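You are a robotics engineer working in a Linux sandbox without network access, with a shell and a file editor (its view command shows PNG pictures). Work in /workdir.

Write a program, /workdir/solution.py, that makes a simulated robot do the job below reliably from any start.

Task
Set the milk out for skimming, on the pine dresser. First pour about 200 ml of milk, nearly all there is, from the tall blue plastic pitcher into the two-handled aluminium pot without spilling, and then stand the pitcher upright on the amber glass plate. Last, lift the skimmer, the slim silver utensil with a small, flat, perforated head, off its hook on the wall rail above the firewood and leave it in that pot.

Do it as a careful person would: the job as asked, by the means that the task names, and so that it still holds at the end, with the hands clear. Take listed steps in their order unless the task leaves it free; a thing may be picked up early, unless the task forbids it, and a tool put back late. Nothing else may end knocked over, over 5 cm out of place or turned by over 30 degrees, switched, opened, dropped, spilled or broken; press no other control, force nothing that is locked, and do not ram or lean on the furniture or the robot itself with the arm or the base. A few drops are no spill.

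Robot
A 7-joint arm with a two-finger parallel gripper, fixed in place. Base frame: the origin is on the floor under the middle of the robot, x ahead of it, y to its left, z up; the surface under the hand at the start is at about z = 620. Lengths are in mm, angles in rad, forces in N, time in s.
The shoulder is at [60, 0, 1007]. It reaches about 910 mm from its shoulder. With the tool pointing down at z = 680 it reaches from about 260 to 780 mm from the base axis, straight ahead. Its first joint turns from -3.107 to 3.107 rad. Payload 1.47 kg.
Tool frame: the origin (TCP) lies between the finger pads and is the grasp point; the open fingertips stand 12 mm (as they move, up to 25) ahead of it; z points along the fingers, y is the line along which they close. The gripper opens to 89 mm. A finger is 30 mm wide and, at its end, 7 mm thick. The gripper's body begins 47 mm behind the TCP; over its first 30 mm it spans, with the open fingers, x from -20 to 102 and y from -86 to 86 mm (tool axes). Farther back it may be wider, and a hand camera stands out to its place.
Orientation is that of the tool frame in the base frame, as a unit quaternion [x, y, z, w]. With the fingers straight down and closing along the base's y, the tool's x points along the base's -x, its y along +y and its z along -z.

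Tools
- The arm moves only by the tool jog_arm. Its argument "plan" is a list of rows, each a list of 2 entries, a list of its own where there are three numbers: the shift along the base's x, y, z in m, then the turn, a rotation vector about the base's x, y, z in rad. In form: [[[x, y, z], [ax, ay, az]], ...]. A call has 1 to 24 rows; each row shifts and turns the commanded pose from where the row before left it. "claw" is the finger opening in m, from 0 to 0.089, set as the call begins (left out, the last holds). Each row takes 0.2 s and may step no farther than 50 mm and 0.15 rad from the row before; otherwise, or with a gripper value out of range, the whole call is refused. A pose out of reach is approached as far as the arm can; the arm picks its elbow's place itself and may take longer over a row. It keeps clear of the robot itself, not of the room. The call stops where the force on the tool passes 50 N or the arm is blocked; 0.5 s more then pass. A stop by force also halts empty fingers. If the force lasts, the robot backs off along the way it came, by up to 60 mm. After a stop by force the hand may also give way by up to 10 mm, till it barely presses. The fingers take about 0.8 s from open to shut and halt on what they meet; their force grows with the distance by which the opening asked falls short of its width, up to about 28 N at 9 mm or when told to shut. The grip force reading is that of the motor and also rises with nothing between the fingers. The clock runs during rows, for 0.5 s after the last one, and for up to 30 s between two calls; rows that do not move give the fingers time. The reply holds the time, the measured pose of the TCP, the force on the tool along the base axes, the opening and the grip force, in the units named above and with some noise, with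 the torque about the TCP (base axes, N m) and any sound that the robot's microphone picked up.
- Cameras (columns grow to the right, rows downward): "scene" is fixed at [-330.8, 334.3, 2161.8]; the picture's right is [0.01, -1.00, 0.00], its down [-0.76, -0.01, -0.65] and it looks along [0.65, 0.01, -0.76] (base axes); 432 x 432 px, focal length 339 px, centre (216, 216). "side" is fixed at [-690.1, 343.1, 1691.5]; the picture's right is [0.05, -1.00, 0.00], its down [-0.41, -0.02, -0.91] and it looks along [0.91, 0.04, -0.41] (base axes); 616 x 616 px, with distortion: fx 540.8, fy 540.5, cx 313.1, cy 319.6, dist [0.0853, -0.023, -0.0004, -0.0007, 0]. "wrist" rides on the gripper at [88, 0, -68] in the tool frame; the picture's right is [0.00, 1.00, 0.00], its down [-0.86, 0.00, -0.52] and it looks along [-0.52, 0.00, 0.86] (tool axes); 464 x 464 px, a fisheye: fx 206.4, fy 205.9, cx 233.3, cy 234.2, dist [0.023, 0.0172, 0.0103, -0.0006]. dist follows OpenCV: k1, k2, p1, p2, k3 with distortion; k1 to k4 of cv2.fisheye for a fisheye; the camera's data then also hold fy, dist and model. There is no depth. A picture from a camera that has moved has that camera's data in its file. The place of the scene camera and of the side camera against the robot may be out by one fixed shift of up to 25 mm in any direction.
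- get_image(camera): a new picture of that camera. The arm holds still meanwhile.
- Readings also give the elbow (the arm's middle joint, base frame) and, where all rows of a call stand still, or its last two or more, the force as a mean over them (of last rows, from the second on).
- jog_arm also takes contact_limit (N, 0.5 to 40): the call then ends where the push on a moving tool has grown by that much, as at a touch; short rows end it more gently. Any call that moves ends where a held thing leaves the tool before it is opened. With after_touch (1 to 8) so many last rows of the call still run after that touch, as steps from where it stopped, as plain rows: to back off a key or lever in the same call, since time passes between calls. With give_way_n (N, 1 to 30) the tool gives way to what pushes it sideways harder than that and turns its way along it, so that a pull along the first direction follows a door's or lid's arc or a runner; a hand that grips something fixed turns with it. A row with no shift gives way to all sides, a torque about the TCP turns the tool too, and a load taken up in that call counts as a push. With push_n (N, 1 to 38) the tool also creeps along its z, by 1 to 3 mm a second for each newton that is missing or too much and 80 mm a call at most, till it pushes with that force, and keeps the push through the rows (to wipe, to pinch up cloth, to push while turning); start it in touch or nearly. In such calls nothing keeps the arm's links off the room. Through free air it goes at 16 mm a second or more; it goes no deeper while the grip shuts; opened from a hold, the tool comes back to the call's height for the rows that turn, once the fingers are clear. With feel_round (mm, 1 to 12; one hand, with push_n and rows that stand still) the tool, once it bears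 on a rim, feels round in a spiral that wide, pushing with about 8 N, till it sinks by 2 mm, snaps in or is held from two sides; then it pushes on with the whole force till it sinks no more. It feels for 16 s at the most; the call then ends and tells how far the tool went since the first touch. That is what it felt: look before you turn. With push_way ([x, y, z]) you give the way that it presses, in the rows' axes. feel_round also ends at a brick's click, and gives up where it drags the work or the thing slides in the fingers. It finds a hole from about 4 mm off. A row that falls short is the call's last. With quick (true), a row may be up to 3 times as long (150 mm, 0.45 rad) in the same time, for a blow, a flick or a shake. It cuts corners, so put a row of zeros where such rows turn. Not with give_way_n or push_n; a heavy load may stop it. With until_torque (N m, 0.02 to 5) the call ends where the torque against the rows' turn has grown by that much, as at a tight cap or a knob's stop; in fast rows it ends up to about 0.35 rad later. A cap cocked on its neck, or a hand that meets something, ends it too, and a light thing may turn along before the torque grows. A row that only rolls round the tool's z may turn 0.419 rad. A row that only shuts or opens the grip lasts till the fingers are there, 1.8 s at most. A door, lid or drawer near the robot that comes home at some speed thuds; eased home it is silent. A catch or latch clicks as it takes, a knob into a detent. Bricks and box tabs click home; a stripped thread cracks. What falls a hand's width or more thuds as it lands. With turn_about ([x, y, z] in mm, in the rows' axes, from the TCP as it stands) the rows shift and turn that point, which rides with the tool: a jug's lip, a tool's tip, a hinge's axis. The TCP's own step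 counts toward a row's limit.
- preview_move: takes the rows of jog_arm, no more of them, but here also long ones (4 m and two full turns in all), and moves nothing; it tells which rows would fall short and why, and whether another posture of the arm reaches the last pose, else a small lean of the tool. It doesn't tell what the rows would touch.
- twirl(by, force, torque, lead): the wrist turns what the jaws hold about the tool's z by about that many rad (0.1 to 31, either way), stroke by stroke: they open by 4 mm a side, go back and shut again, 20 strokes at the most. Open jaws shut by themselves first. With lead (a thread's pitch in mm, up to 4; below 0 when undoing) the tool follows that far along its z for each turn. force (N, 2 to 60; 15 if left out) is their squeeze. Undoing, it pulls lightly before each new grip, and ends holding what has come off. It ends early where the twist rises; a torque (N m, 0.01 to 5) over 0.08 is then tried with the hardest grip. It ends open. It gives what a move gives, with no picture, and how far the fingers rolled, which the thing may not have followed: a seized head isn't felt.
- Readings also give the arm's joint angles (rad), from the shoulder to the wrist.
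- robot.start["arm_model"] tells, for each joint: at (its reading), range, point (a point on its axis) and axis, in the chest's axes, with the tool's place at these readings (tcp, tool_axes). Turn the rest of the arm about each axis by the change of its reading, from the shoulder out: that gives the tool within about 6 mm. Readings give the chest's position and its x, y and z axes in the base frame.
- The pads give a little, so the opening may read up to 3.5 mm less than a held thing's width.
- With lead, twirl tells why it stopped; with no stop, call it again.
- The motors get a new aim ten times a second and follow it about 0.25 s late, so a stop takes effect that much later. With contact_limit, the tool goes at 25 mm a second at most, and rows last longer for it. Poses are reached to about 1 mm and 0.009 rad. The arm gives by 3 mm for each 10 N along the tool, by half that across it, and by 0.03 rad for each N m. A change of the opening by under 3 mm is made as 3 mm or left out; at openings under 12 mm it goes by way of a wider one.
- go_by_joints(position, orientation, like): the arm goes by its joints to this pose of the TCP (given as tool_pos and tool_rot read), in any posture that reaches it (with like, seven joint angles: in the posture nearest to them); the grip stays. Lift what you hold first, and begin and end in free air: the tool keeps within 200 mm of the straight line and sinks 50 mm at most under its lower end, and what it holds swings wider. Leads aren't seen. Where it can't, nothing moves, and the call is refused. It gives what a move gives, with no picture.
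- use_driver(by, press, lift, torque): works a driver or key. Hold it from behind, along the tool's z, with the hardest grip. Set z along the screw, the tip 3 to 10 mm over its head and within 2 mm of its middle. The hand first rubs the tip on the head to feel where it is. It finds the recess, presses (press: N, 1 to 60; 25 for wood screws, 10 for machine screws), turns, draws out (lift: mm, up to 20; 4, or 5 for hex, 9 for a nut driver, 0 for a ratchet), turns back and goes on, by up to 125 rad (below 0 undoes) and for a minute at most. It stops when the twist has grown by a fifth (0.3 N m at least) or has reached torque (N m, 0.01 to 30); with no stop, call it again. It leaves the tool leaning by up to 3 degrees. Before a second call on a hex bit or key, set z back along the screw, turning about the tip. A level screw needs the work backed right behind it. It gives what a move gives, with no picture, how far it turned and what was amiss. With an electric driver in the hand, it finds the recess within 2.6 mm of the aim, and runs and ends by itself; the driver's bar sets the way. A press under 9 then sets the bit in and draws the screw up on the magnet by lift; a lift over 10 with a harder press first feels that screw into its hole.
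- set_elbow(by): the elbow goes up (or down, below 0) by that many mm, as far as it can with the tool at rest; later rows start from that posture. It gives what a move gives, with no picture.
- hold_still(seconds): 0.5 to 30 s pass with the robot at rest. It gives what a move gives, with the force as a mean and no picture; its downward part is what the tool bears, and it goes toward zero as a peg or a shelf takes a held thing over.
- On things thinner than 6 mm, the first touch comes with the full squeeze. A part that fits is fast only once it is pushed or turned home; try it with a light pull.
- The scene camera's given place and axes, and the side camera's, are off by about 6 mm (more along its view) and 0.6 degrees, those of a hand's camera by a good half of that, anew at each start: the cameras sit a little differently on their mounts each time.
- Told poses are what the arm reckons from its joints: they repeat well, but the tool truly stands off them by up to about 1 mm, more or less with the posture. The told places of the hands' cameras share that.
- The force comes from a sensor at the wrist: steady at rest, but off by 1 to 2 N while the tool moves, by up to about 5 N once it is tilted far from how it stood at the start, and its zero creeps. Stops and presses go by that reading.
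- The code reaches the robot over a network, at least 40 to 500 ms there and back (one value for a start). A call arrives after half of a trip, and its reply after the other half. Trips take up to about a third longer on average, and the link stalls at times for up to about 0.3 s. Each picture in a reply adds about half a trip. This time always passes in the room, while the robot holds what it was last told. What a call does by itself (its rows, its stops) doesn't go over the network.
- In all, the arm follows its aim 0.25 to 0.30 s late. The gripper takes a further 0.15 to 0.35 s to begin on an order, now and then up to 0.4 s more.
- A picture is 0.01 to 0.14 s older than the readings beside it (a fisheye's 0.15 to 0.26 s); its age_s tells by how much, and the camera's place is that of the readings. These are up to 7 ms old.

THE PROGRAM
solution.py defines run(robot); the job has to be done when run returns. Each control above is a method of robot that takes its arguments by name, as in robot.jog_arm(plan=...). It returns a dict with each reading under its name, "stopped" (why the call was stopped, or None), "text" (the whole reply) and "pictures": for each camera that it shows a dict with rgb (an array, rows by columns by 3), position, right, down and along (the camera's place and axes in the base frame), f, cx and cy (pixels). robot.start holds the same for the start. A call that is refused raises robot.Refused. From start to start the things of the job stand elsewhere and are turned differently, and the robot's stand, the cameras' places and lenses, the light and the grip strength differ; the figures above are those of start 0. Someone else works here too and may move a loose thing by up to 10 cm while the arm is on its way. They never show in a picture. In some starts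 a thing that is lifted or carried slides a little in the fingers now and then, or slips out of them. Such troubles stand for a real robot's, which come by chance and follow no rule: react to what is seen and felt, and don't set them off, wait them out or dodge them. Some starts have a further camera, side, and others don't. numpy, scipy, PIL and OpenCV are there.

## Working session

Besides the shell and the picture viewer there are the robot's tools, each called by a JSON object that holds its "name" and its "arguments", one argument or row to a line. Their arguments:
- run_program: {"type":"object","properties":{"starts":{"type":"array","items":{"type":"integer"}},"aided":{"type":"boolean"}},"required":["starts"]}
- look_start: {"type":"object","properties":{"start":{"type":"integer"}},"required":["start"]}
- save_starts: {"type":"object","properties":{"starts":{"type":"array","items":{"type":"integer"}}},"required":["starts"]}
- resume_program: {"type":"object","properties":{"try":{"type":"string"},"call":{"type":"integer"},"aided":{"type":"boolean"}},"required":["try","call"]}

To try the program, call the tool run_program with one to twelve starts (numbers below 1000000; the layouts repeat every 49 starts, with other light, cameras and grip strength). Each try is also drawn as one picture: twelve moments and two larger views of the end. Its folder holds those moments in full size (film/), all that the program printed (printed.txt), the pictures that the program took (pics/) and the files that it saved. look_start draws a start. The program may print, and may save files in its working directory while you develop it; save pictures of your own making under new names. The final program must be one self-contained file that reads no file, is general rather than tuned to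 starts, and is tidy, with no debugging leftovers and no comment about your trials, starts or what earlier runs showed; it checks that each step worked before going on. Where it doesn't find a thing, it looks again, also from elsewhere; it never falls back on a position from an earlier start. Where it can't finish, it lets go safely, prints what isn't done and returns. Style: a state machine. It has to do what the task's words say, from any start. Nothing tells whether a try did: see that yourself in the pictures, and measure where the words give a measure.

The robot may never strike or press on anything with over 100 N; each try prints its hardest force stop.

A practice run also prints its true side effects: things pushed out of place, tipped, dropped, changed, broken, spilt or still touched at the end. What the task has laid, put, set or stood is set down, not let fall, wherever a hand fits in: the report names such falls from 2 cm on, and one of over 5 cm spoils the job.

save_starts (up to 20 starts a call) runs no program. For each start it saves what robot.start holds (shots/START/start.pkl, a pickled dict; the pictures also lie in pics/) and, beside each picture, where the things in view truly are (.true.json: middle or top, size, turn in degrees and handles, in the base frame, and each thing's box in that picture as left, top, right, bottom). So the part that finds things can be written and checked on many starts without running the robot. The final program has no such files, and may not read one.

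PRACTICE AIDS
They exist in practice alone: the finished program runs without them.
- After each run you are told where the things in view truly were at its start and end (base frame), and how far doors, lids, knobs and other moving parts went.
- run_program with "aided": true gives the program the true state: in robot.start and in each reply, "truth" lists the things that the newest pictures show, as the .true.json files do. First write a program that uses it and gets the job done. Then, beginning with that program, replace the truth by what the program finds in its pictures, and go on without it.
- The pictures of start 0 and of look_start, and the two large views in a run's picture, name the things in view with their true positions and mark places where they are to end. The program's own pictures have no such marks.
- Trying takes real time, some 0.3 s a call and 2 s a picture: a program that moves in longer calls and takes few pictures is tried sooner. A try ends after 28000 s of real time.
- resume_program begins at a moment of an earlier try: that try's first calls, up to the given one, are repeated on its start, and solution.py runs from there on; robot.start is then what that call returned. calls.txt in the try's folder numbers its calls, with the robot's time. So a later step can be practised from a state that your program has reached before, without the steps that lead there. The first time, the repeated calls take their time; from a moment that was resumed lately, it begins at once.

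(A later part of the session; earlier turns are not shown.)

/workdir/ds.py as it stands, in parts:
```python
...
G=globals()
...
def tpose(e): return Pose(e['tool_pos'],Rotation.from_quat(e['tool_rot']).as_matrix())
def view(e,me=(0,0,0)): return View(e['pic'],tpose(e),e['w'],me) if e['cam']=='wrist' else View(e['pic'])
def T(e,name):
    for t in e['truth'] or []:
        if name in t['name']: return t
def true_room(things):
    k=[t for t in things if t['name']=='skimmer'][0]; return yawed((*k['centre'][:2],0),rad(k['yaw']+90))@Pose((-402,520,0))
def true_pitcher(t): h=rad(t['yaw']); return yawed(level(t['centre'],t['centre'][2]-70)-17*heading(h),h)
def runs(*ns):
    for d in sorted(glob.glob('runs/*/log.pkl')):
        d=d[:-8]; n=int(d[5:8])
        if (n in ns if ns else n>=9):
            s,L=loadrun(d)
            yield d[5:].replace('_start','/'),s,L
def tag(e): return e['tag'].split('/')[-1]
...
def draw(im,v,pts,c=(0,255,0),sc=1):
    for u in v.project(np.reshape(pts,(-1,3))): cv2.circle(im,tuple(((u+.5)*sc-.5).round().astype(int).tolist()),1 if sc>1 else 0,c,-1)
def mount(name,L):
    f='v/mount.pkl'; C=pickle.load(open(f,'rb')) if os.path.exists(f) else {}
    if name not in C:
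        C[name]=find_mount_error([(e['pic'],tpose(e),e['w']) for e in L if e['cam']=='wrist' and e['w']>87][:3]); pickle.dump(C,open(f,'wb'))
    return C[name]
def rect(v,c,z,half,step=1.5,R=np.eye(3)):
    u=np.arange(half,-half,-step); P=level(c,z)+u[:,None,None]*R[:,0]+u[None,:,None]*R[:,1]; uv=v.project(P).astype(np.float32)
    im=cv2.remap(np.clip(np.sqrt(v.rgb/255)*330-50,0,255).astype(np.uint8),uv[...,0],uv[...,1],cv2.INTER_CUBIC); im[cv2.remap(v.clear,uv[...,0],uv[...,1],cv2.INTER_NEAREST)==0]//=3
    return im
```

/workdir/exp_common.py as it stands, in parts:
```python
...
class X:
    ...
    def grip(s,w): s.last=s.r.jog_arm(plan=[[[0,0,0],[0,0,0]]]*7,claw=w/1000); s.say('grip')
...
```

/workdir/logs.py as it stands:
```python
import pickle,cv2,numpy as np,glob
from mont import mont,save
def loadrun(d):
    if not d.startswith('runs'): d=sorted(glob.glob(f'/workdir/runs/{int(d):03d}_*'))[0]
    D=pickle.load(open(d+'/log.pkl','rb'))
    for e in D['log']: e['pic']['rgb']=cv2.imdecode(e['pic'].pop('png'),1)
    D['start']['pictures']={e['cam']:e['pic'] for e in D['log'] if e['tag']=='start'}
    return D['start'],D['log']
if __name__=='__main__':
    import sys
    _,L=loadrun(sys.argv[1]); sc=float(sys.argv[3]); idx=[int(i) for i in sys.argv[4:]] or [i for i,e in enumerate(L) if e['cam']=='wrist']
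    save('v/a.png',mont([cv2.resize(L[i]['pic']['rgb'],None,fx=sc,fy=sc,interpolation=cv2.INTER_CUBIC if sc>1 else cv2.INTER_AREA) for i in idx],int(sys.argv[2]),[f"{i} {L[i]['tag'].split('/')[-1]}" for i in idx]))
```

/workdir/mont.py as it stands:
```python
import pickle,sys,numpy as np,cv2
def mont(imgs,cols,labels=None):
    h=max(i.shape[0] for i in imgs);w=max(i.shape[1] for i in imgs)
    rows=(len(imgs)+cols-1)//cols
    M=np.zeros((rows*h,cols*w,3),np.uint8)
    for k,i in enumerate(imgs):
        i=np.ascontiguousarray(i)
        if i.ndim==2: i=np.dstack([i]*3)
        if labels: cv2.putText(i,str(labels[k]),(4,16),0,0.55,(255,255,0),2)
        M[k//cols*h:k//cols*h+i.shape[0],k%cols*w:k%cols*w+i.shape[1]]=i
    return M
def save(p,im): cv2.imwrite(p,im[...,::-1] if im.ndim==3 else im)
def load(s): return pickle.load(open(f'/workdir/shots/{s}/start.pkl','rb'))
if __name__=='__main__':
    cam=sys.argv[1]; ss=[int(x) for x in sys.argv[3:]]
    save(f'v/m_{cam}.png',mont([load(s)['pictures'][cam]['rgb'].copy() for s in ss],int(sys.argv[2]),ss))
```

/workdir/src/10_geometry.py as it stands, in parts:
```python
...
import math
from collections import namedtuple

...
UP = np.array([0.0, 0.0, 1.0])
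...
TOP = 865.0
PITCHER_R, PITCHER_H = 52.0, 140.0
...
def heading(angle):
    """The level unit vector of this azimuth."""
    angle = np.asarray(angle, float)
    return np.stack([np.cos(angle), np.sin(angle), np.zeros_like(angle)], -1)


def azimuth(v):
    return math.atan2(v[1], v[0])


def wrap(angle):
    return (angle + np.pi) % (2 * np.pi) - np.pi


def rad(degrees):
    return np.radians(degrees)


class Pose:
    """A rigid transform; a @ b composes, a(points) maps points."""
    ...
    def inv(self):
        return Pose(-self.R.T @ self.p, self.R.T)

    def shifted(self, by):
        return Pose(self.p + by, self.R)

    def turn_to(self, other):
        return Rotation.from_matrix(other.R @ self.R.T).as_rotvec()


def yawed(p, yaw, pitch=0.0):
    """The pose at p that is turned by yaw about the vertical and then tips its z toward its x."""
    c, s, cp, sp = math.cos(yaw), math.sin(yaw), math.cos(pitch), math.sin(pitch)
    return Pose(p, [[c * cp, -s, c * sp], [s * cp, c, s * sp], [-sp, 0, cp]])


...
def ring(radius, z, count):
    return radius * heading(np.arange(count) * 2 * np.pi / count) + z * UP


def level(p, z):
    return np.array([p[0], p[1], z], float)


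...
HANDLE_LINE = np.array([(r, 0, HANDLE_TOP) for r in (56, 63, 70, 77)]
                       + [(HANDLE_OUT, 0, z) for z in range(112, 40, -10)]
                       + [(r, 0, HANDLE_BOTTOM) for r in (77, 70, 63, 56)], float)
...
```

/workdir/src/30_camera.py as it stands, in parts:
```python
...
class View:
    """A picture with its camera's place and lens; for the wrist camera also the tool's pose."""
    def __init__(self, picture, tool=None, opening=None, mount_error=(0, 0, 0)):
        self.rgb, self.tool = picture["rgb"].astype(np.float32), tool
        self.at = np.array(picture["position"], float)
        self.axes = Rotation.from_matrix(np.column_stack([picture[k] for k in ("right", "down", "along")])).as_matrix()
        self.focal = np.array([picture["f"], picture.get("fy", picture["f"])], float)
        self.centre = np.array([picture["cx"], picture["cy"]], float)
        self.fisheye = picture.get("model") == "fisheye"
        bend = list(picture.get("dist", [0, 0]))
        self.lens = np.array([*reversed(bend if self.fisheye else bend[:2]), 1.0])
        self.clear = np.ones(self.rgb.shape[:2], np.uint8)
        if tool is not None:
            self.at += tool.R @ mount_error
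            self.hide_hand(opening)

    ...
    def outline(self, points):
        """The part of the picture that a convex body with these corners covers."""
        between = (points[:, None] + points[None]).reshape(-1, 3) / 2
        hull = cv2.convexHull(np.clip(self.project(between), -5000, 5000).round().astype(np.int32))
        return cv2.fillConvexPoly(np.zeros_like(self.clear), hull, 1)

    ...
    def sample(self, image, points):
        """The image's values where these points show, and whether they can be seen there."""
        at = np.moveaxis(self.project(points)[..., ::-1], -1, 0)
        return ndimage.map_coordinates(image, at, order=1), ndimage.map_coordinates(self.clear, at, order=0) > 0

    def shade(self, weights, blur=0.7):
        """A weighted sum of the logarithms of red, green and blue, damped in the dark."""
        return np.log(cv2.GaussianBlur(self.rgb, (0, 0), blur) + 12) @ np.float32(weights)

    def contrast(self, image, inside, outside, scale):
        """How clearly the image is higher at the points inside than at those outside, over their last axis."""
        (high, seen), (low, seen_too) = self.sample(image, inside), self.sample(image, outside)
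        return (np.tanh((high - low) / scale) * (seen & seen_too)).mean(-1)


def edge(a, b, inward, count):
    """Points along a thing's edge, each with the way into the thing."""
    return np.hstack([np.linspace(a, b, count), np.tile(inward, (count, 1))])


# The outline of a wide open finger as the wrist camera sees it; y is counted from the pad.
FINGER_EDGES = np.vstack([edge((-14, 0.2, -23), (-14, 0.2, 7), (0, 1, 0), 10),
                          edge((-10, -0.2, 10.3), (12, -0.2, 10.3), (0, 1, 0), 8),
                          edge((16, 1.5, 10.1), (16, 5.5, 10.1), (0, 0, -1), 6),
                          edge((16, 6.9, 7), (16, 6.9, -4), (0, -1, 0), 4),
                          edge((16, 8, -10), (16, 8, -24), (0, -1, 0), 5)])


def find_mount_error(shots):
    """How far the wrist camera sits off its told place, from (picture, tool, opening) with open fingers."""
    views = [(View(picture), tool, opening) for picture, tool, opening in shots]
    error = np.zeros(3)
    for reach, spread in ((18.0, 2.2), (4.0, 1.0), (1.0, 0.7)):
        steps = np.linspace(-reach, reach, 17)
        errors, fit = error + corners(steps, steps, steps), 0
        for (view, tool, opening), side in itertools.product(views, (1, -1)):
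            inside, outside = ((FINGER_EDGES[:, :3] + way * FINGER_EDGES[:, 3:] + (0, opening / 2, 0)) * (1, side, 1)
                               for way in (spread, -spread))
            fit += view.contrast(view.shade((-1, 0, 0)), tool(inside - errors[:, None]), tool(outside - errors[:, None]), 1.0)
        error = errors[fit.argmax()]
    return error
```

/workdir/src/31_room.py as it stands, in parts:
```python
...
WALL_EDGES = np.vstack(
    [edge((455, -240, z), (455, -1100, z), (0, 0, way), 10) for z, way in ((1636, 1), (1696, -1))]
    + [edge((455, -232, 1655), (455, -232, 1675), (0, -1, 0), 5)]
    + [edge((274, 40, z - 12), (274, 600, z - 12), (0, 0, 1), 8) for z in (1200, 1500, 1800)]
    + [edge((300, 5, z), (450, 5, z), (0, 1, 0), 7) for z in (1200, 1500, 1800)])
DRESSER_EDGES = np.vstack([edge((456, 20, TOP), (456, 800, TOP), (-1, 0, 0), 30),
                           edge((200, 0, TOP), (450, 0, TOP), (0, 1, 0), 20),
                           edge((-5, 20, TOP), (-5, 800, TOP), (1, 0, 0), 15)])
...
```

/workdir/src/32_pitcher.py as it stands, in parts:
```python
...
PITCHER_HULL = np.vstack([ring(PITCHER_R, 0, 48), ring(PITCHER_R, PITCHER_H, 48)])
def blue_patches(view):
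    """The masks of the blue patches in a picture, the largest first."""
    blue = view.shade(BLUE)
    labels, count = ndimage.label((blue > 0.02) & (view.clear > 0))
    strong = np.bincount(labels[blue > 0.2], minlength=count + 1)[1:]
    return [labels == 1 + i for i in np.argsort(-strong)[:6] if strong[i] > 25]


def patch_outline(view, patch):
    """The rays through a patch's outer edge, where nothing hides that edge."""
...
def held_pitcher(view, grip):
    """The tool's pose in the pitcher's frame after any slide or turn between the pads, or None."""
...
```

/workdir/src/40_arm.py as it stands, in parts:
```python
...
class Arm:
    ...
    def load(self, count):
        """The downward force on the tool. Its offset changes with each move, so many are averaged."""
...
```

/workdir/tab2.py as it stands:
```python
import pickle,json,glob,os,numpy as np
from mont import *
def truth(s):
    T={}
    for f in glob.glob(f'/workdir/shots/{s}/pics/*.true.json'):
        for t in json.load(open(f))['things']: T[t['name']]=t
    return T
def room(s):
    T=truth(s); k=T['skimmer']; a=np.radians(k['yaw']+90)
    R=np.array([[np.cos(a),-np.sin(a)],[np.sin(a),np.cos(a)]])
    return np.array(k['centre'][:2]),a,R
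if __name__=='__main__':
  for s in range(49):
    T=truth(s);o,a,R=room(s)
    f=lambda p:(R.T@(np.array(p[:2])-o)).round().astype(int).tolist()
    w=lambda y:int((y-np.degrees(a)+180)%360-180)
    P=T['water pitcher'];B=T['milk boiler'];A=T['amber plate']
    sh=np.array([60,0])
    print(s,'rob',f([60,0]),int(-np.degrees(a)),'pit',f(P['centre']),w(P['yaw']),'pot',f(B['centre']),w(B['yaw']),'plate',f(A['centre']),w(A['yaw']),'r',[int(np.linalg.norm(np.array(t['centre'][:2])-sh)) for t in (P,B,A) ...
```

View /workdir/v/a.png

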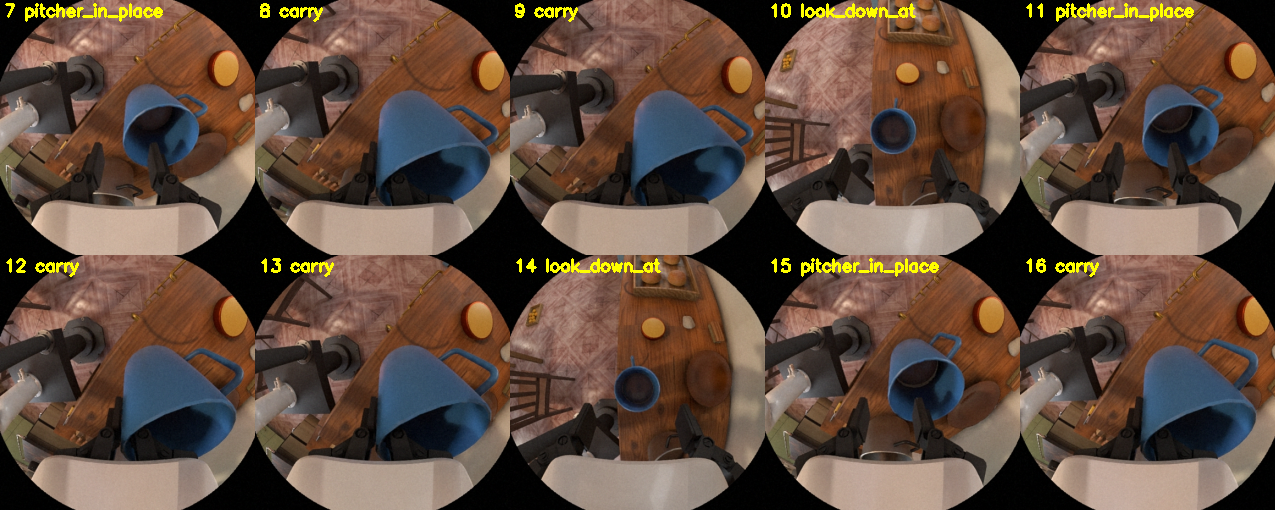

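```bash
cd /workdir && cat > t1.py <<'E'
from ds import *
s,L=loadrun('runs/012_start12'); me=mount('012/12',L); print(me)
ims=[]
for i in (8,12,16,22):
    e=L[i]; v=view(e,me); P=true_pitcher(T(e,'pitcher')); grip=P.inv()@v.tool
    im=cv2.resize(e['pic']['rgb'],None,fx=2,fy=2,interpolation=cv2.INTER_CUBIC); im[cv2.resize(v.clear,None,fx=2,fy=2)==0]//=2
    draw(im,v,P(PITCHER_HULL),(0,255,0),2)
    pa=blue_patches(v); ex=v.outline(P(PITCHER_HULL[::3]))>0
    rays=patch_outline(v,np.any([p for p in pa if ex[p].mean()>.3],0)); draw(im,v,v.at+100*rays,(255,0,0),2)
    g=held_pitcher(v,grip)
    if g: draw(im,v,(v.tool@g.inv())(PITCHER_HULL),(255,255,0),2); d=grip.inv()@g; print(d.p,np.degrees(Pose().turn_to(d)))
    ims.append(im[270:800,340:900])
save('v/a.png',mont(ims,2))
E
python t1.py
```

```text
[ 0.8  2.5 -0.6]
[-12.5   0.   -0.1] [ 0.   7.7 -0. ]
[-18.3  -0.    0.5] [-0.  10.9  0. ]
[-22.4   0.    1.7] [-0.  13.7  0. ]
[ 0.4  0.  -0.7] [0.  0.9 0. ]
```

View /workdir/v/a.png

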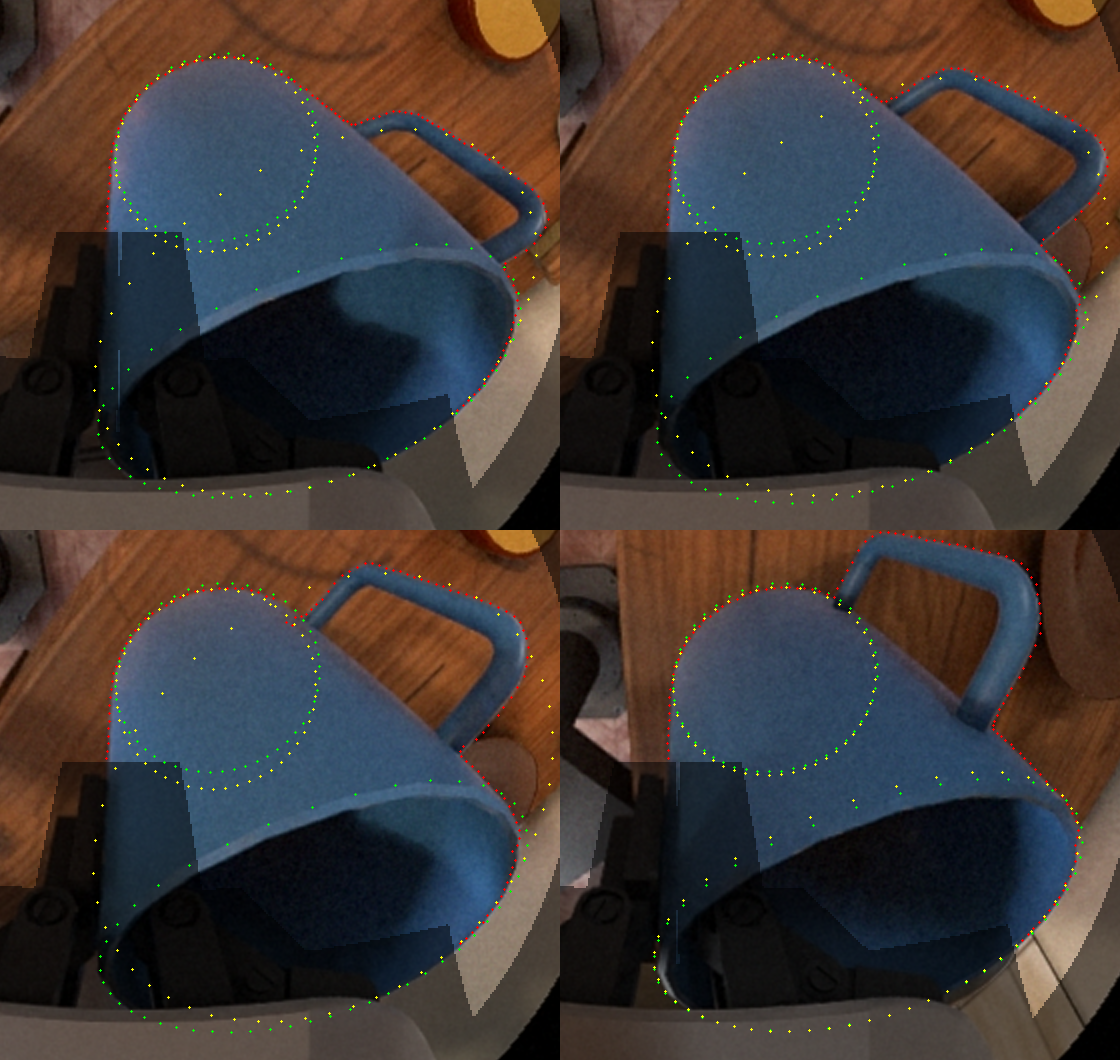

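```bash
cd /workdir && cat >> ds.py <<'E'
def slid(grip,x): return grip@yawed((x[0],0,x[1]),0,rad(x[2]))
def holds(L):
    """(i, kind, grip at grasp, true slide x) for each picture of the held pitcher"""
    grip=None; out=[]
    for i,e in enumerate(L):
        if e['cam']!='wrist': continue
        t=T(e,'pitcher')
        if tag(e)=='pitcher_in_place':
            tool=tpose(e); P=true_pitcher(t); kind='rim' if 'rim' in e['tag'] else 'handle'
            goal=tool.shifted(-70*UP) if kind=='rim' else Pose(tool((0,0,65)),tool.R)
            grip=P.inv()@goal; x=np.zeros(6)
        elif grip and e['w']<15 and t:
            def pose(x): return tpose(e)@(grip@Pose((x[0],x[3],x[1]),Rotation.from_rotvec(rad(np.array([x[4],x[2],x[5]]))).as_matrix())).inv()
            def res(x):
                P=pose(x); zs=P(np.vstack([ring(50,0,36),ring(50,140,36),HANDLE_LINE+(5,0,0)]))[:,2]
                return np.r_[P((17,0,70))-t['centre'],1.5*(np.degrees(np.arccos(P.R[2,2]))-t['tilt']),.3*np.degrees(wrap(azimuth(P.R[:,0])-rad(t['yaw']))),x[:3]*.02,x[3:]*.25]
            x=min((least_squares(res,x0) for x0 in (x,x+[0,0,8,0,0,0],x-[0,0,8,0,0,0])),key=lambda f:f.cost).x
            out.append((i,kind,grip,x.copy(),pose(x)))
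        elif e['w']>30: grip=None
    return out
E
cat > t1.py <<'E'
from ds import *
for n,s,L in runs(11,12):
    last=None; line=''
    for i,kind,grip,x,P in holds(L):
        if grip is not last: line+=f"\n   {kind}{np.degrees(np.arccos(-grip.R[2,2])):.0f} w{L[i]['w']}"; last=grip; px=None
        if px is None or np.abs(px-x[:3]).max()>2: line+=f" {i}{tag(L[i])[:2]}({x[0]:.0f},{x[1]:.0f},{x[2]:.0f})"; px=x[:3]
    if n not in('012/8','012/12'): print(n,line)
E
python t1.py
```

```text
011/0 
   rim0 w4.0 8ca(0,-1,1) 12br(3,-1,1) 15po(1,-0,4) 16po(-1,0,5)
   handle40 w7.9 25ca(1,-1,-0)
011/3 
   rim0 w4.5 8ca(0,-1,1) 9ca(-2,-40,-0)
   rim0 w4.0 14ca(1,0,0) 15ca(-1,-4,1) 21po(-0,-11,0)
   handle68 w7.7 32ca(-0,-0,-0)
011/5 
   rim0 w7.7 8ca(0,-2,1)
   rim0 w7.7 12ca(-2,-1,-0)
   handle68 w7.7 27ca(0,1,-0)
012/11 
   rim0 w6.9 8ca(0,-1,1)
   handle68 w7.5 23ca(-0,-0,0)
012/17 
   rim0 w5.8 8ca(1,-0,0)
   handle40 w8.0 23ca(1,-0,-0)
012/27 
   rim0 w7.3 8ca(-0,-0,1)
   rim0 w7.9 12ca(0,-1,-1)
   handle32 w7.9 27ca(-0,0,-0) 30ca(-9,-1,18)
012/35 
   rim0 w6.8 8ca(-0,-1,0)
   handle40 w8.0 26ca(-0,0,-1) 28ca(-1,0,3) 29ca(-2,-1,6)
012/40 
   rim0 w6.5 8ca(-0,-0,0)
   handle32 w8.0 22ca(1,0,-0)
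012/6 
   rim0 w4.0 8ca(1,2,-0) 11ca(-1,0,0) 13ca(1,-5,-1) 20po(-0,-11,2) 21po(2,-22,-1) 23ca(-1,-23,1) 27ca(2,-27,0)
012/7 
   rim0 w3.5 8ca(-0,-0,0)
   handle40 w8.0 31ca(1,0,-0)
012/9 
   rim0 w7.5 8ca(-1,-1,1)
   handle32 w8.0 23ca(27,-27,2)
   handle32 w8.0 29ca(-7,-2,15) 30ca(-0,-8,11) 31ca(17,-16,22) 35ca(17,-16,25)
```

```bash
cd /workdir && cp -r src src_old2 && python - <<'E'
s=open('src/30_camera.py').read()
a=s.index('    def shade(self'); b=s.index('def edge(')
s=s[:a]+'''    def shade(self, weights, blur=0.7):
        """A weighted sum of the logarithms of red, green and blue, damped in the dark."""
        if (weights, blur) not in self.shades:
            self.shades[weights, blur] = np.log(cv2.GaussianBlur(self.rgb, (0, 0), blur) + 12) @ np.float32(weights)
        return self.shades[weights, blur]

    def rise(self, image, points, inward, spread):
        """How much higher the image is inside these edge points than outside, about spread pixels from them."""
        step = inward * np.linalg.norm(points - self.at, axis=-1, keepdims=True) * (spread / self.focal[0])
        (high, seen), (low, seen_too) = self.sample(image, points + step), self.sample(image, points - step)
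        return (high - low) * (seen & seen_too)


def climb(score, middle, reach, spreads, count=600):
    """The parameters within reach of middle for which score(candidates, spread) is highest, and that score.

    The best candidates of each round breed those of the next, in which the edges are taken more narrowly.
    """
    random = np.random.default_rng(0)
    candidates = np.vstack([middle, middle + reach * random.uniform(-1, 1, (6 * count, len(middle)))])
    for spread in spreads:
        scores = np.concatenate([score(some, spread) for some in np.array_split(candidates, 1 + len(candidates) // 2000)])
        best = candidates[np.argsort(-scores)[:count // 15]]
        a, b, c = best[random.integers(len(best), size=(3, count))]
        bred = a + (b - c) * random.uniform(0, 1, (count, 1)) + random.normal(size=a.shape) * (best.std(0) / 4)
        candidates = np.vstack([best, np.clip(bred, middle - reach, middle + reach)])
    return best[0], scores.max()


'''+s[b:]
s=s.replace("        self.clear = np.ones(self.rgb.shape[:2], np.uint8)\n","        self.clear, self.shades = np.ones(self.rgb.shape[:2], np.uint8), {}\n")
a=s.index('    views = [(View(picture), tool, opening)')
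s=s[:a]+'''    views = [(View(picture), tool, opening) for picture, tool, opening in shots]

    def score(errors, spread):
        rises = [view.rise(view.shade((-1, 0, 0)), tool((FINGER_EDGES[:, :3] + (0, opening / 2, 0)) * side - errors[:, None]),
                           FINGER_EDGES[:, 3:] * side @ tool.R.T, spread)
                 for (view, tool, opening), side in itertools.product(views, ((1, 1, 1), (1, -1, 1)))]
        return np.tanh(rises).mean((0, 2))

    return climb(score, np.zeros(3), np.full(3, 18.0), (4, 3, 2, 1.5, 1.2, 1.2, 1.2))[0]
'''
open('src/30_camera.py','w').write(s)
E
cat > src/32_pitcher.py <<'E'


# ---------------------------------------------------------------- finding the pitcher

BLUE, BRIGHT = (-1.0, 0.0, 1.0), (0.0, 0.5, 0.5)
AROUND = ring(1.0, 0, 40)


def pitcher_fit(view, feet, axes, spread):
    """How well a pitcher shows in each of these poses, from 0 to 1."""
    blue = np.clip(view.shade(BLUE), -0.45, 0.35)
    eye = ((view.at - feet)[:, None] @ axes)[:, 0]
    facing = eye @ AROUND.T > PITCHER_R
    graze = np.arccos(np.minimum(1, PITCHER_R / np.hypot(eye[:, 0], eye[:, 1])))[:, None]
    sides = heading(np.arctan2(eye[:, 1:2], eye[:, :1]) + graze * np.repeat([1, -1], 8))
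    outward = np.concatenate([AROUND + 0 * feet[:, None], sides], 1)
    heights = np.hstack([~facing, np.tile(np.linspace(0.1, 0.9, 8), (len(feet), 2))]) * PITCHER_H
    outward, up = outward @ axes.transpose(0, 2, 1), axes[:, None, :, 2]
    outline = view.rise(blue, feet[:, None] + PITCHER_R * outward + heights[..., None] * up, -outward, spread)
    mouth = outward[:, :len(AROUND)]
    near_rim = view.rise(view.shade(BRIGHT), feet[:, None] + MOUTH_R * mouth + PITCHER_H * up, mouth, spread) * facing
    return (np.tanh(outline / 0.45).sum(1) + NEAR_W * np.tanh(near_rim / 0.35).sum(1)) / outline.shape[1]

MOUTH_R, NEAR_W = 47.5, 1.0

def held_pitcher(view, grip, reach=(40, 30, 30)):
    """The tool's pose in the pitcher's frame after any slide or turn between the pads, and how well it shows."""
    held = grip.inv()

    def score(slides, spread):
        back = Rotation.from_rotvec(-rad(slides[:, 2:]) * (0, 1, 0)).as_matrix()
        feet = (back @ (held.p - slides[:, [0, 0, 1]] * (1, 0, 1))[..., None])[..., 0]
        return pitcher_fit(view, view.tool(feet), view.tool.R @ back @ held.R, spread)

    x, fit = climb(score, np.array([0.0, -12.0, 0.0]), np.array(reach, float), (9, 6, 4, 3, 2, 1.5, 1.5, 1.5))
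    return x, fit
E
cat > t1.py <<'E'
from ds import *
import multiprocessing as mp
def one(d):
    s,L=loadrun(d); n=d[5:].replace('_start','/'); me=find_mount_error([(e['pic'],tpose(e),e['w']) for e in L if e['cam']=='wrist' and e['w']>87][:3]); R=[]
    H=holds(L); H=H[:24]; t0=time.time()
    for i,kind,grip,x,P in H:
        y,f=held_pitcher(view(L[i],me),grip); R.append((kind=='rim',*(y-x[:3]),f,i))
    R=np.array(R); o=f"{n:7} me{me-mount(n,L)} {(time.time()-t0)/len(H):.1f}s"
    for k in (1,0):
        r=R[R[:,0]==k]
        if len(r): o+=f" | {np.median(r[:,1:4],0)} max{np.abs(r[:,1:4]).max(0)} f{r[:,4].min():.2f}"
    return o
with mp.Pool(2) as p:
    for o in p.imap(one,[d[:-8] for d in sorted(glob.glob('runs/01[12]*/log.pkl'))]): print(o)
E
OMP_NUM_THREADS=1 python t1.py
```

```text
011/0   me[0. 0. 0.] 0.4s | [-0.8  1.   1.7] max[2.5 1.7 2.2] f0.36 | [-0.2 -1.7 -0.4] max[1.1 2.2 0.8] f0.68
011/3   me[0. 0. 0.] 0.4s | [ 0.7 -1.   0.8] max[2.6 2.5 1.6] f0.44 | [ 1.8 -2.4 -0.9] max[2.5 2.7 1.1] f0.75
011/5   me[0. 0. 0.] 0.4s | [ 0.3 -0.6  1.6] max[2.4 1.2 3.3] f0.35 | [ 2.3 -1.7 -0.8] max[2.8 2.  1. ] f0.76
012/11  me[0. 0. 0.] 0.4s | [-0.7 -0.7  1.2] max[2.3 1.2 2.6] f0.42 | [ 1.6  0.5 -0.7] max[2.  0.5 1.4] f0.60
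012/12  me[-0.   0.   0.1] 0.4s | [ 0.9 -0.6  0.8] max[2.4 2.  2.2] f0.42
012/17  me[0. 0. 0.] 0.5s | [ 0.7 -0.2  0.4] max[2.2 1.9 1.1] f0.38 | [ 0.5 -1.6 -1. ] max[1.4 3.  1.6] f0.62
012/27  me[0. 0. 0.] 0.5s | [-0.6 -0.5  1.3] max[1.8 1.2 2.5] f0.50 | [-1.3 -0.3  0.7] max[3.7 5.5 3.2] f0.49
012/35  me[0. 0. 0.] 0.5s | [ 0.8 -0.6  1. ] max[2.3 1.6 2.9] f0.38 | [ 1.1 -1.8 -0.8] max[1.5 2.7 1.5] f0.77
012/40  me[0. 0. 0.] 0.5s | [ 0.1 -1.7  1.1] max[1.5 2.5 2.5] f0.39 | [ 0.5 -2.8 -0.6] max[0.8 3.1 1. ] f0.40
012/6   me[0. 0. 0.] 0.4s | [ 0.2 -0.6  1.1] max[2.2 2.8 3.4] f0.39
012/7   me[0. 0. 0.] 0.4s | [-0.1 -1.   1.4] max[1.8 1.8 2.7] f0.35 | [ 0.5 -2.9 -1.2] max[1.1 3.  1.4] f0.46
012/8   me[0. 0. 0.] 0.4s | [ 0.3 -1.3  0.9] max[2.7 2.1 2.1] f0.36
012/9   me[0. 0. 0.] 0.4s | [-0.3 -0.7  0.8] max[1.6 1.5 2. ] f0.46 | [-0.5 -2.  -0.4] max[8.  8.3 7.8] f0.55
```

```bash
cd /workdir && cat > t1.py <<'E'
from ds import *
ims=[];lab=[]
for n,s,L in runs(11,12):
    if n not in('011/0','011/3','012/27','012/12','012/6','012/40'): continue
    room=true_room(L[0]['truth']) if T(L[0],'skimmer') else true_room([T(e,'skimmer') for e in L if T(e,'skimmer')])
    e=[e for e in L if tag(e)=='look_around'][0]; v=view(e,mount(n,L))
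    im=e['pic']['rgb'].copy(); draw(im,v,room(np.vstack([WALL_EDGES,DRESSER_EDGES])[:,:3])); ims.append(im[:400]); lab.append(n)
    r=room.inv(); print(n,r.p,np.degrees(azimuth(r.R[:,0])))
save('v/a.png',mont(ims,3,lab))
E
python t1.py; python - <<'E'
from ds import *
import collections
c=collections.Counter()
for s in range(49):
    try: r=true_room(tab2.truth(s) if isinstance(tab2.truth(s),list) else list(tab2.truth(s).values())).inv()
    except Exception as ex: print(s,ex); continue
    c[(int(round(r.p[0])),int(round(r.p[1])),int(round(np.degrees(azimuth(r.R[:,0])))))]+=1
print(c)
E
```

```text
011/0 [-273.3  -39.9    0. ] -45.0
011/3 [-274. -190.    0.] 0.0
012/12 [-273.3  -39.9    0. ] -45.0
012/27 [-273.3  -39.9    0. ] -45.0
012/40 [-274.  -90.    0.] 0.0
012/6 [-274. -190.    0.] 0.0
Counter({(-274, -90, 0): 16, (-273, -190, 45): 10, (-274, -190, 0): 8, (-273, -40, -45): 6, (-274, -140, 0): 4, (-274, -140, 45): 2, (-324, -140, 0): 1, (-324, -240, 0): 1, (-224, -340, 45): 1})
```

View /workdir/v/a.png

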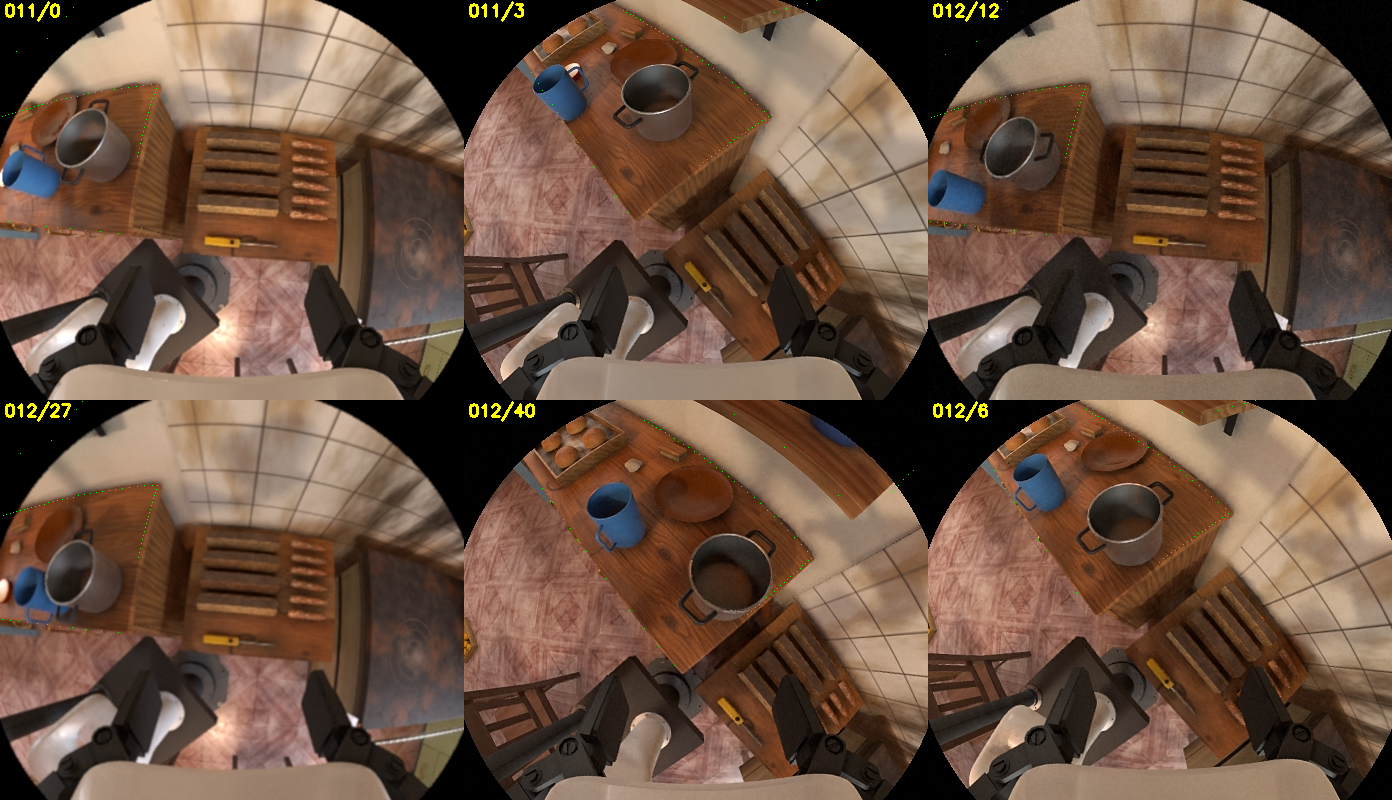

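```bash
cd /workdir && cat > src/31_room.py <<'E'


# ---------------------------------------------------------------- finding the room

WOOD = (0.8, -0.4, -0.6)
# Where the wood of the rail, of the shelves and of the dresser ends.
ROOM_EDGES = np.vstack(
    [edge((455, -240, z), (455, -1100, z), (0, 0, way), 8) for z, way in ((1636, 1), (1696, -1))]
    + [edge((455, -232, 1655), (455, -232, 1675), (0, -1, 0), 4)]
    + [edge((274, 40, z), (274, 600, z), (0, 0, 1), 6) for z in (1488, 1788)]
    + [edge((300, 5, z), (450, 5, z), (0, 1, 0), 6) for z in (1200, 1500, 1800)]
    + [edge((456, 10, TOP), (456, 700, TOP), (-1, 0, 0), 24), edge((-5, 10, TOP), (-5, 700, TOP), (1, 0, 0), 18),
       edge((200, 0, TOP), (450, 0, TOP), (0, 1, 0), 16), edge((456, 0, 740), (456, 0, TOP - 5), (-0.7, 0.7, 0), 8)])


def room_fit(views, places, spread):
    """How well the room's edges show if the robot stands at each of these places (x, y, yaw) in it."""
    turns_back = Rotation.from_rotvec(places[:, 2:] * UP).as_matrix()
    points, inward = (ROOM_EDGES[:, :3] - places[:, None] * (1, 1, 0)) @ turns_back, ROOM_EDGES[:, 3:] @ turns_back
    return np.mean([np.tanh(view.rise(view.shade(WOOD, 1.0), points, inward, spread) / 0.3).mean(1) for view in views], 0)


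def refine_room(views, room, reach=45.0):
    """The room's pose near this one that fits the pictures best, and how well it does."""
    robot = room.inv()
    (x, y, yaw), fit = climb(partial(room_fit, views), np.array([*robot.p[:2], azimuth(robot.R[:, 0])]),
                             reach * np.array([1, 1, 1 / 600]), (10, 6, 4, 3, 2, 2, 2))
    return yawed((x, y, 0), yaw).inv(), fit


def find_room(fixed_views, wrist_views):
    (x, y, yaw), _ = climb(partial(room_fit, fixed_views + wrist_views), np.array([-320.0, 0.0, 0.0]),
                           np.array([240.0, 620.0, rad(120)]), (22, 18, 14, 10, 8, 6), 3000)
    return refine_room(wrist_views, yawed((x, y, 0), yaw).inv(), 60.0)
E
sed -i 's/^from collections import namedtuple/from collections import namedtuple\nfrom functools import partial/' src/10_geometry.py
cat >> ds.py <<'E'
def the_room(L): return true_room([T(e,'skimmer') for e in L if T(e,'skimmer')])
def pmap(f,pat='runs/01[1-9]*'):
    import multiprocessing as mp
    G['_f']=f
    with mp.Pool(2) as p:
        for o in p.imap(_one,[d[:-8] for d in sorted(glob.glob(pat+'/log.pkl'))]):
            if o: print(o,flush=True)
def _one(d):
    s,L=loadrun(d); n=d[5:].replace('_start','/')
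    for e in L: e['run']=n
    me=find_mount_error([(e['pic'],tpose(e),e['w']) for e in L if e['cam']=='wrist' and e['w']>87][:2])
    o=G['_f'](n,L,me); return o and f"{n:7} {o}"
def pick(L,*tags,cam='wrist'): return [e for e in L if tag(e) in tags and (cam is None or e['cam']==cam)]
E
cat > t1.py <<'E'
from ds import *
def f(n,L,me):
    room=the_room(L); t0=time.time()
    fixed=[view(e) for e in L[:3] if tag(e)=='start' and e['cam']!='wrist']; w=[view(e,me) for e in pick(L,'start','look_around')]
    def err(r): d=room.inv()@r; return f"{d((200,200,0))[:2]-200} {np.degrees(azimuth(d.R[:,0])):.1f}"
    r,ft=find_room(fixed,w); t1=time.time()-t0
    sv=[view(e,me) for e in pick(L,'survey')[:2]]
    r2,f2=refine_room(sv+w,r); r3,f3=refine_room(sv,r)
    return f"{len(fixed)} {t1:.0f}s {err(r)} f{ft:.2f} | {err(r2)} f{f2:.2f} | {err(r3)} f{f3:.2f}"
pmap(f)
E
export OMP_NUM_THREADS=1; python t1.py; python - <<'E'
from ds import *
print([s for s in range(49) if abs(np.degrees(azimuth(true_room(tab2.truth(s) if isinstance(tab2.truth(s),list) else list(tab2.truth(s).values())).inv().R[:,0]))-45)<5])
print([s for s in range(60) if 'side' not in load(s)['pictures']])
E
```

```text
011/0   2 6s [-6.1 -7. ] 1.9 f0.18 | [ 3.1 -8.1] 0.6 f0.19 | [  4.1 -10.2] 0.7 f0.25
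011/3   2 6s [ 1.  -5.4] -0.5 f0.26 | [ 3.2 -5.6] -0.4 f0.26 | [ 5.7 -1.1] 0.1 f0.28
011/5   2 8s [-3.5 -9.9] 0.8 f0.24 | [  0.9 -10.9] 0.9 f0.25 | [  2.6 -13.3] 0.9 f0.29
012/11  2 6s [ 5.3 -6.8] 0.0 f0.27 | [ 4.7 -7.2] 0.7 f0.26 | [ 4.  -7.4] 0.8 f0.27
012/12  2 6s [  1.6 -10.7] 1.6 f0.19 | [ 4.9 -9. ] 0.1 f0.23 | [  6.  -10.1] 0.1 f0.28
012/17  2 7s [ 2.3 -5.9] 0.7 f0.16 | [ 4.7 -7.4] 0.1 f0.21 | [ 4.4 -7.8] 0.0 f0.27
012/27  2 6s [ -3.8 -11.7] 3.0 f0.18 | [ 3.4 -3.9] 0.0 f0.23 | [ 4.5 -2.7] 0.2 f0.31
012/35  2 8s [-11.8 -11.7] 4.1 f0.17 | [ 0.4 -1. ] 0.2 f0.23 | [ 3.3 -2.8] 0.7 f0.33
012/40  2 7s [  0.4 -14. ] 0.8 f0.33 | [  1.7 -11.9] 0.7 f0.31 | [  2.9 -11.2] 0.6 f0.30
012/6   2 8s [ 5.3 -6.1] -0.2 f0.23 | [ 9.5 -5. ] -0.4 f0.24 | [ 10.6 -13.5] 1.0 f0.25
012/7   2 5s [ 1.3 -4.5] -0.3 f0.27 | [ 3.  -1.6] -0.3 f0.27 | [5.2 0.5] 0.1 f0.29
012/8   2 5s [ 4.5 -9.4] 0.5 f0.28 | [ 7.  -8.4] 0.4 f0.28 | [ 7.7 -6.3] 0.3 f0.28
012/9   2 6s [ 1.7 -6.2] -0.2 f0.26 | [ 4.2 -2.1] -0.0 f0.27 | [ 5.9 -1.1] 0.2 f0.30
[13, 20, 22, 24, 26, 28, 31, 34, 36, 37, 39, 46, 47]
[]
```

```bash
cd /workdir && cat > t1.py <<'E'
from ds import *
E_={'back':edge((456,10,TOP),(456,700,TOP),(-1,0,0),60),'front':edge((-5,10,TOP),(-5,700,TOP),(1,0,0),60),'right':edge((20,0,TOP),(450,0,TOP),(0,1,0),60),'vert':edge((456,0,740),(456,0,TOP-35),(0,1,0),20)}
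offs=np.arange(-24,25,3.); acc={}; ims=[]
for n,s,L in runs(11,12):
    room=the_room(L); me=mount(n,L)
    for k,e in enumerate(pick(L,'look_around')+pick(L,'survey')[:2]):
        v=view(e,me)
        if n in('012/40','012/17'): ims.append(rect(v,room((220,150,0)),TOP,330,1.5,room.R)); 
        for nm,E in E_.items():
            val,seen=v.sample(v.shade(WOOD),room(E[:,:3]+offs[:,None,None]*E[:,3:])); ok=seen.all(0)
            if ok.any(): acc.setdefault((nm,k>0),[]).append(val[:,ok])
print(offs)
for k,a in sorted(acc.items()): a=np.hstack(a); print(k,np.round(np.median(a-a[-1],1)*100).astype(int))
for im in ims:
    for x,y in ((456,0),(-5,0)): cv2.circle(im,(int((480-y)/1.5),int((550-x)/1.5)),2,(0,255,0),-1)
save('v/a.png',mont(ims,3))
E
python t1.py
```

```text
[-24. -21. -18. -15. -12.  -9.  -6.  -3.   0.   3.   6.   9.  12.  15.  18.  21.  24.]
('back', False) [-59 -57 -55 -50 -44 -35 -26 -17 -11  -7  -4  -2  -1  -1  -1   0   0]
('back', True) [-60 -58 -56 -53 -47 -37 -26 -16 -10  -6  -3  -2  -1  -1  -1   0   0]
('front', False) [-22 -21 -19 -18 -18 -16 -15 -11  -5  -1   2   2   1   1   0   0   0]
('front', True) [-28 -28 -28 -28 -27 -27 -25 -22 -15  -8  -1   0   0   0   0   0   0]
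('right', False) [-12 -12 -12 -12 -11 -10  -6  -2   1   1   1   1   1   1   1   0   0]
('right', True) [-21 -20 -19 -18 -17 -16 -14  -9  -4  -2  -1   0   0   0   0   0   0]
('vert', False) [-56 -56 -55 -54 -52 -50 -49 -47 -43 -38 -29 -19 -10  -5  -2  -1   0]
('vert', True) [-6 -5 -4 -3 -3 -2 -2 -1 -1 -1 -1 -1  0  0  0  0  0]
```

View /workdir/v/a.png

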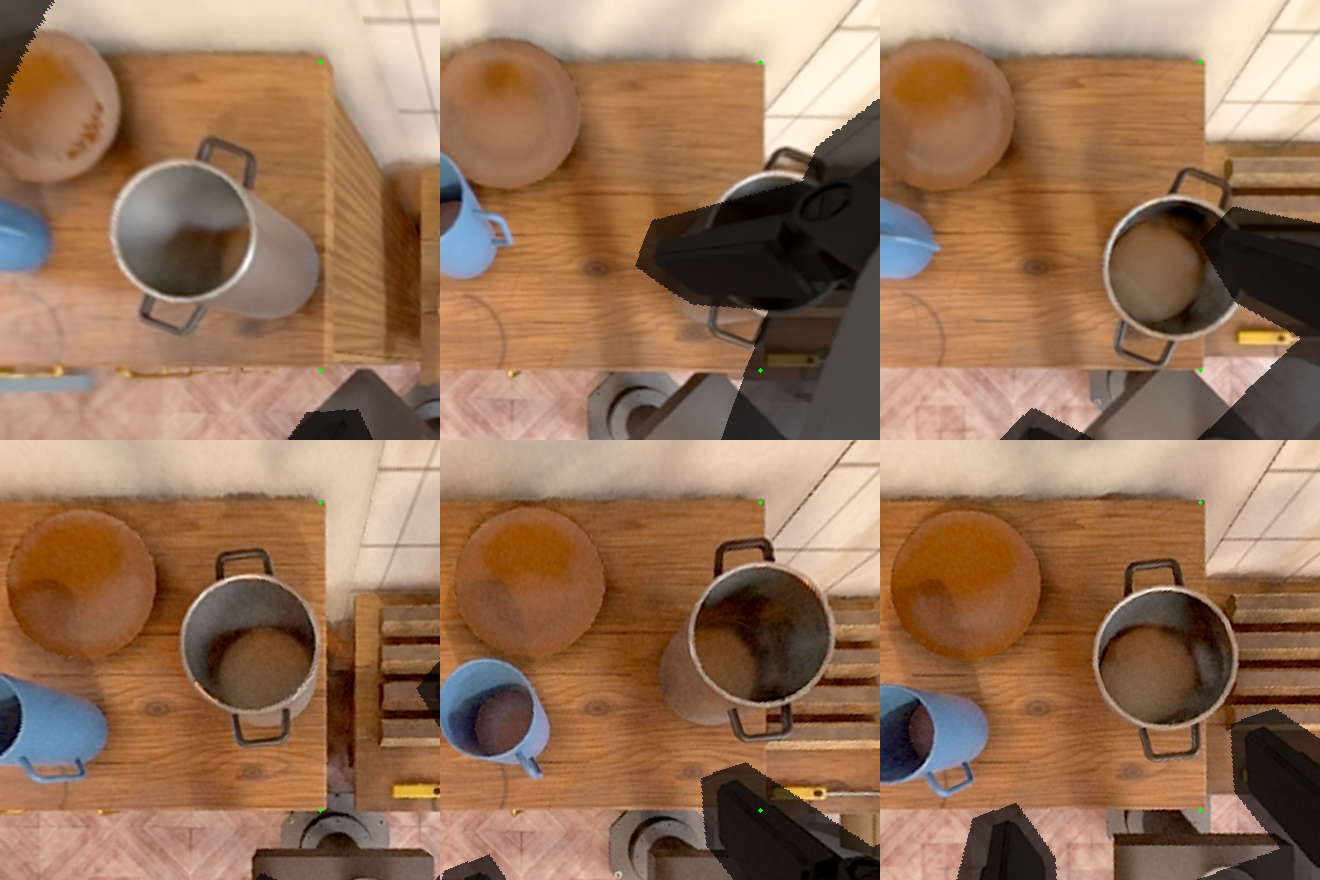

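```bash
cd /workdir && python - <<'E'
s=open('src/31_room.py').read()
a=s.index("    + [edge((456, 10, TOP)"); b=s.index("def room_fit")
s=s[:a]+'''    + [edge((463, 10, TOP), (463, 700, TOP), (-1, 0, 0), 24), edge((-4, 10, TOP), (-4, 700, TOP), (1, 0, 0), 18),
       edge((150, -4, TOP), (455, -4, TOP), (0, 1, 0), 18), edge((460, 7, 740), (460, 7, TOP - 35), (-0.7, 0.7, 0), 6)])


'''+s[b:]
open('src/31_room.py','w').write(s)
E
cat > t1.py <<'E'
from ds import *
acc={}
for n,s,L in runs(11,12):
    me=mount(n,L)
    for k,e in enumerate(pick(L,'survey')[:2]+pick(L,'look_down_at')[:1]):
        v=view(e,me)
        for nm,z,rs in(('boiler',TOP+130,np.arange(62,88,1.5)),('plate',TOP+24,np.arange(88,124,2.))):
            t=T(e,nm)
            if not t: continue
            P=level(t['centre'],z)+rs[:,None,None]*ring(1,0,72)
            for c,w in(('G',(0,1,0)),('R-G',(1,-1,0)),('G-B',(0,1,-1))):
                val,seen=v.sample(v.shade(w),P); ok=seen.all(0); val=val[:,ok]
                acc.setdefault((nm,c),[]).append(val-val[-1])
                if c=='G': acc.setdefault((nm,'|d|'),[]).append(np.abs(np.gradient(val,axis=0)))
print(np.arange(62,88,1.5),np.arange(88,124,2.))
for k,a in sorted(acc.items()): print(k,np.round(np.median(np.hstack(a),1)*100).astype(int))
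ims=[]
for n,s,L in runs(11,12):
    me=mount(n,L); room=the_room(L); e=pick(L,'survey')[0]; v=view(e,me); ims.append(rect(v,T(e,'plate')['centre'],TOP+24,140,1.4,room.R))
    e=pick(L,'look_down_at')[0]; v=view(e,me); ims.append(rect(v,T(e,'plate')['centre'],TOP+24,140,1.4,room.R))
save('v/a.png',mont(ims[:24],6))
E
python t1.py
```

```text
[62.  63.5 65.  66.5 68.  69.5 71.  72.5 74.  75.5 77.  78.5 80.  81.5 83.  84.5 86.  87.5] [ 88.  90.  92.  94.  96.  98. 100. 102. 104. 106. 108. 110. 112. 114. 116. 118. 120. 122.]
('boiler', 'G') [-37 -35 -34 -32 -25 -11  16  40  50  46  29  12   2   0  -1   0   0   0]
('boiler', 'G-B') [-22 -22 -22 -22 -21 -22 -25 -26 -25 -22 -15  -9  -3  -1   0   0   0   0]
('boiler', 'R-G') [-23 -24 -24 -24 -23 -24 -26 -27 -25 -21 -14  -7  -3  -1   0   0   0   0]
('boiler', '|d|') [ 2  2  2  4  9 22 27 20  9 13 16 13  6  3  2  2  2  2]
('plate', 'G') [-10 -10 -10 -10 -10 -11 -11 -13 -14 -16 -15 -14 -12 -10  -8  -5  -2   0]
('plate', 'G-B') [-1 -1  0  0  0  0  0  2  2  3  2  1  1  0  0  0  0  0]
('plate', 'R-G') [6 6 6 6 6 6 6 6 5 4 3 2 1 0 0 0 0 0]
('plate', '|d|') [1 1 1 1 1 1 1 2 3 4 4 3 3 3 3 3 3 3]
```

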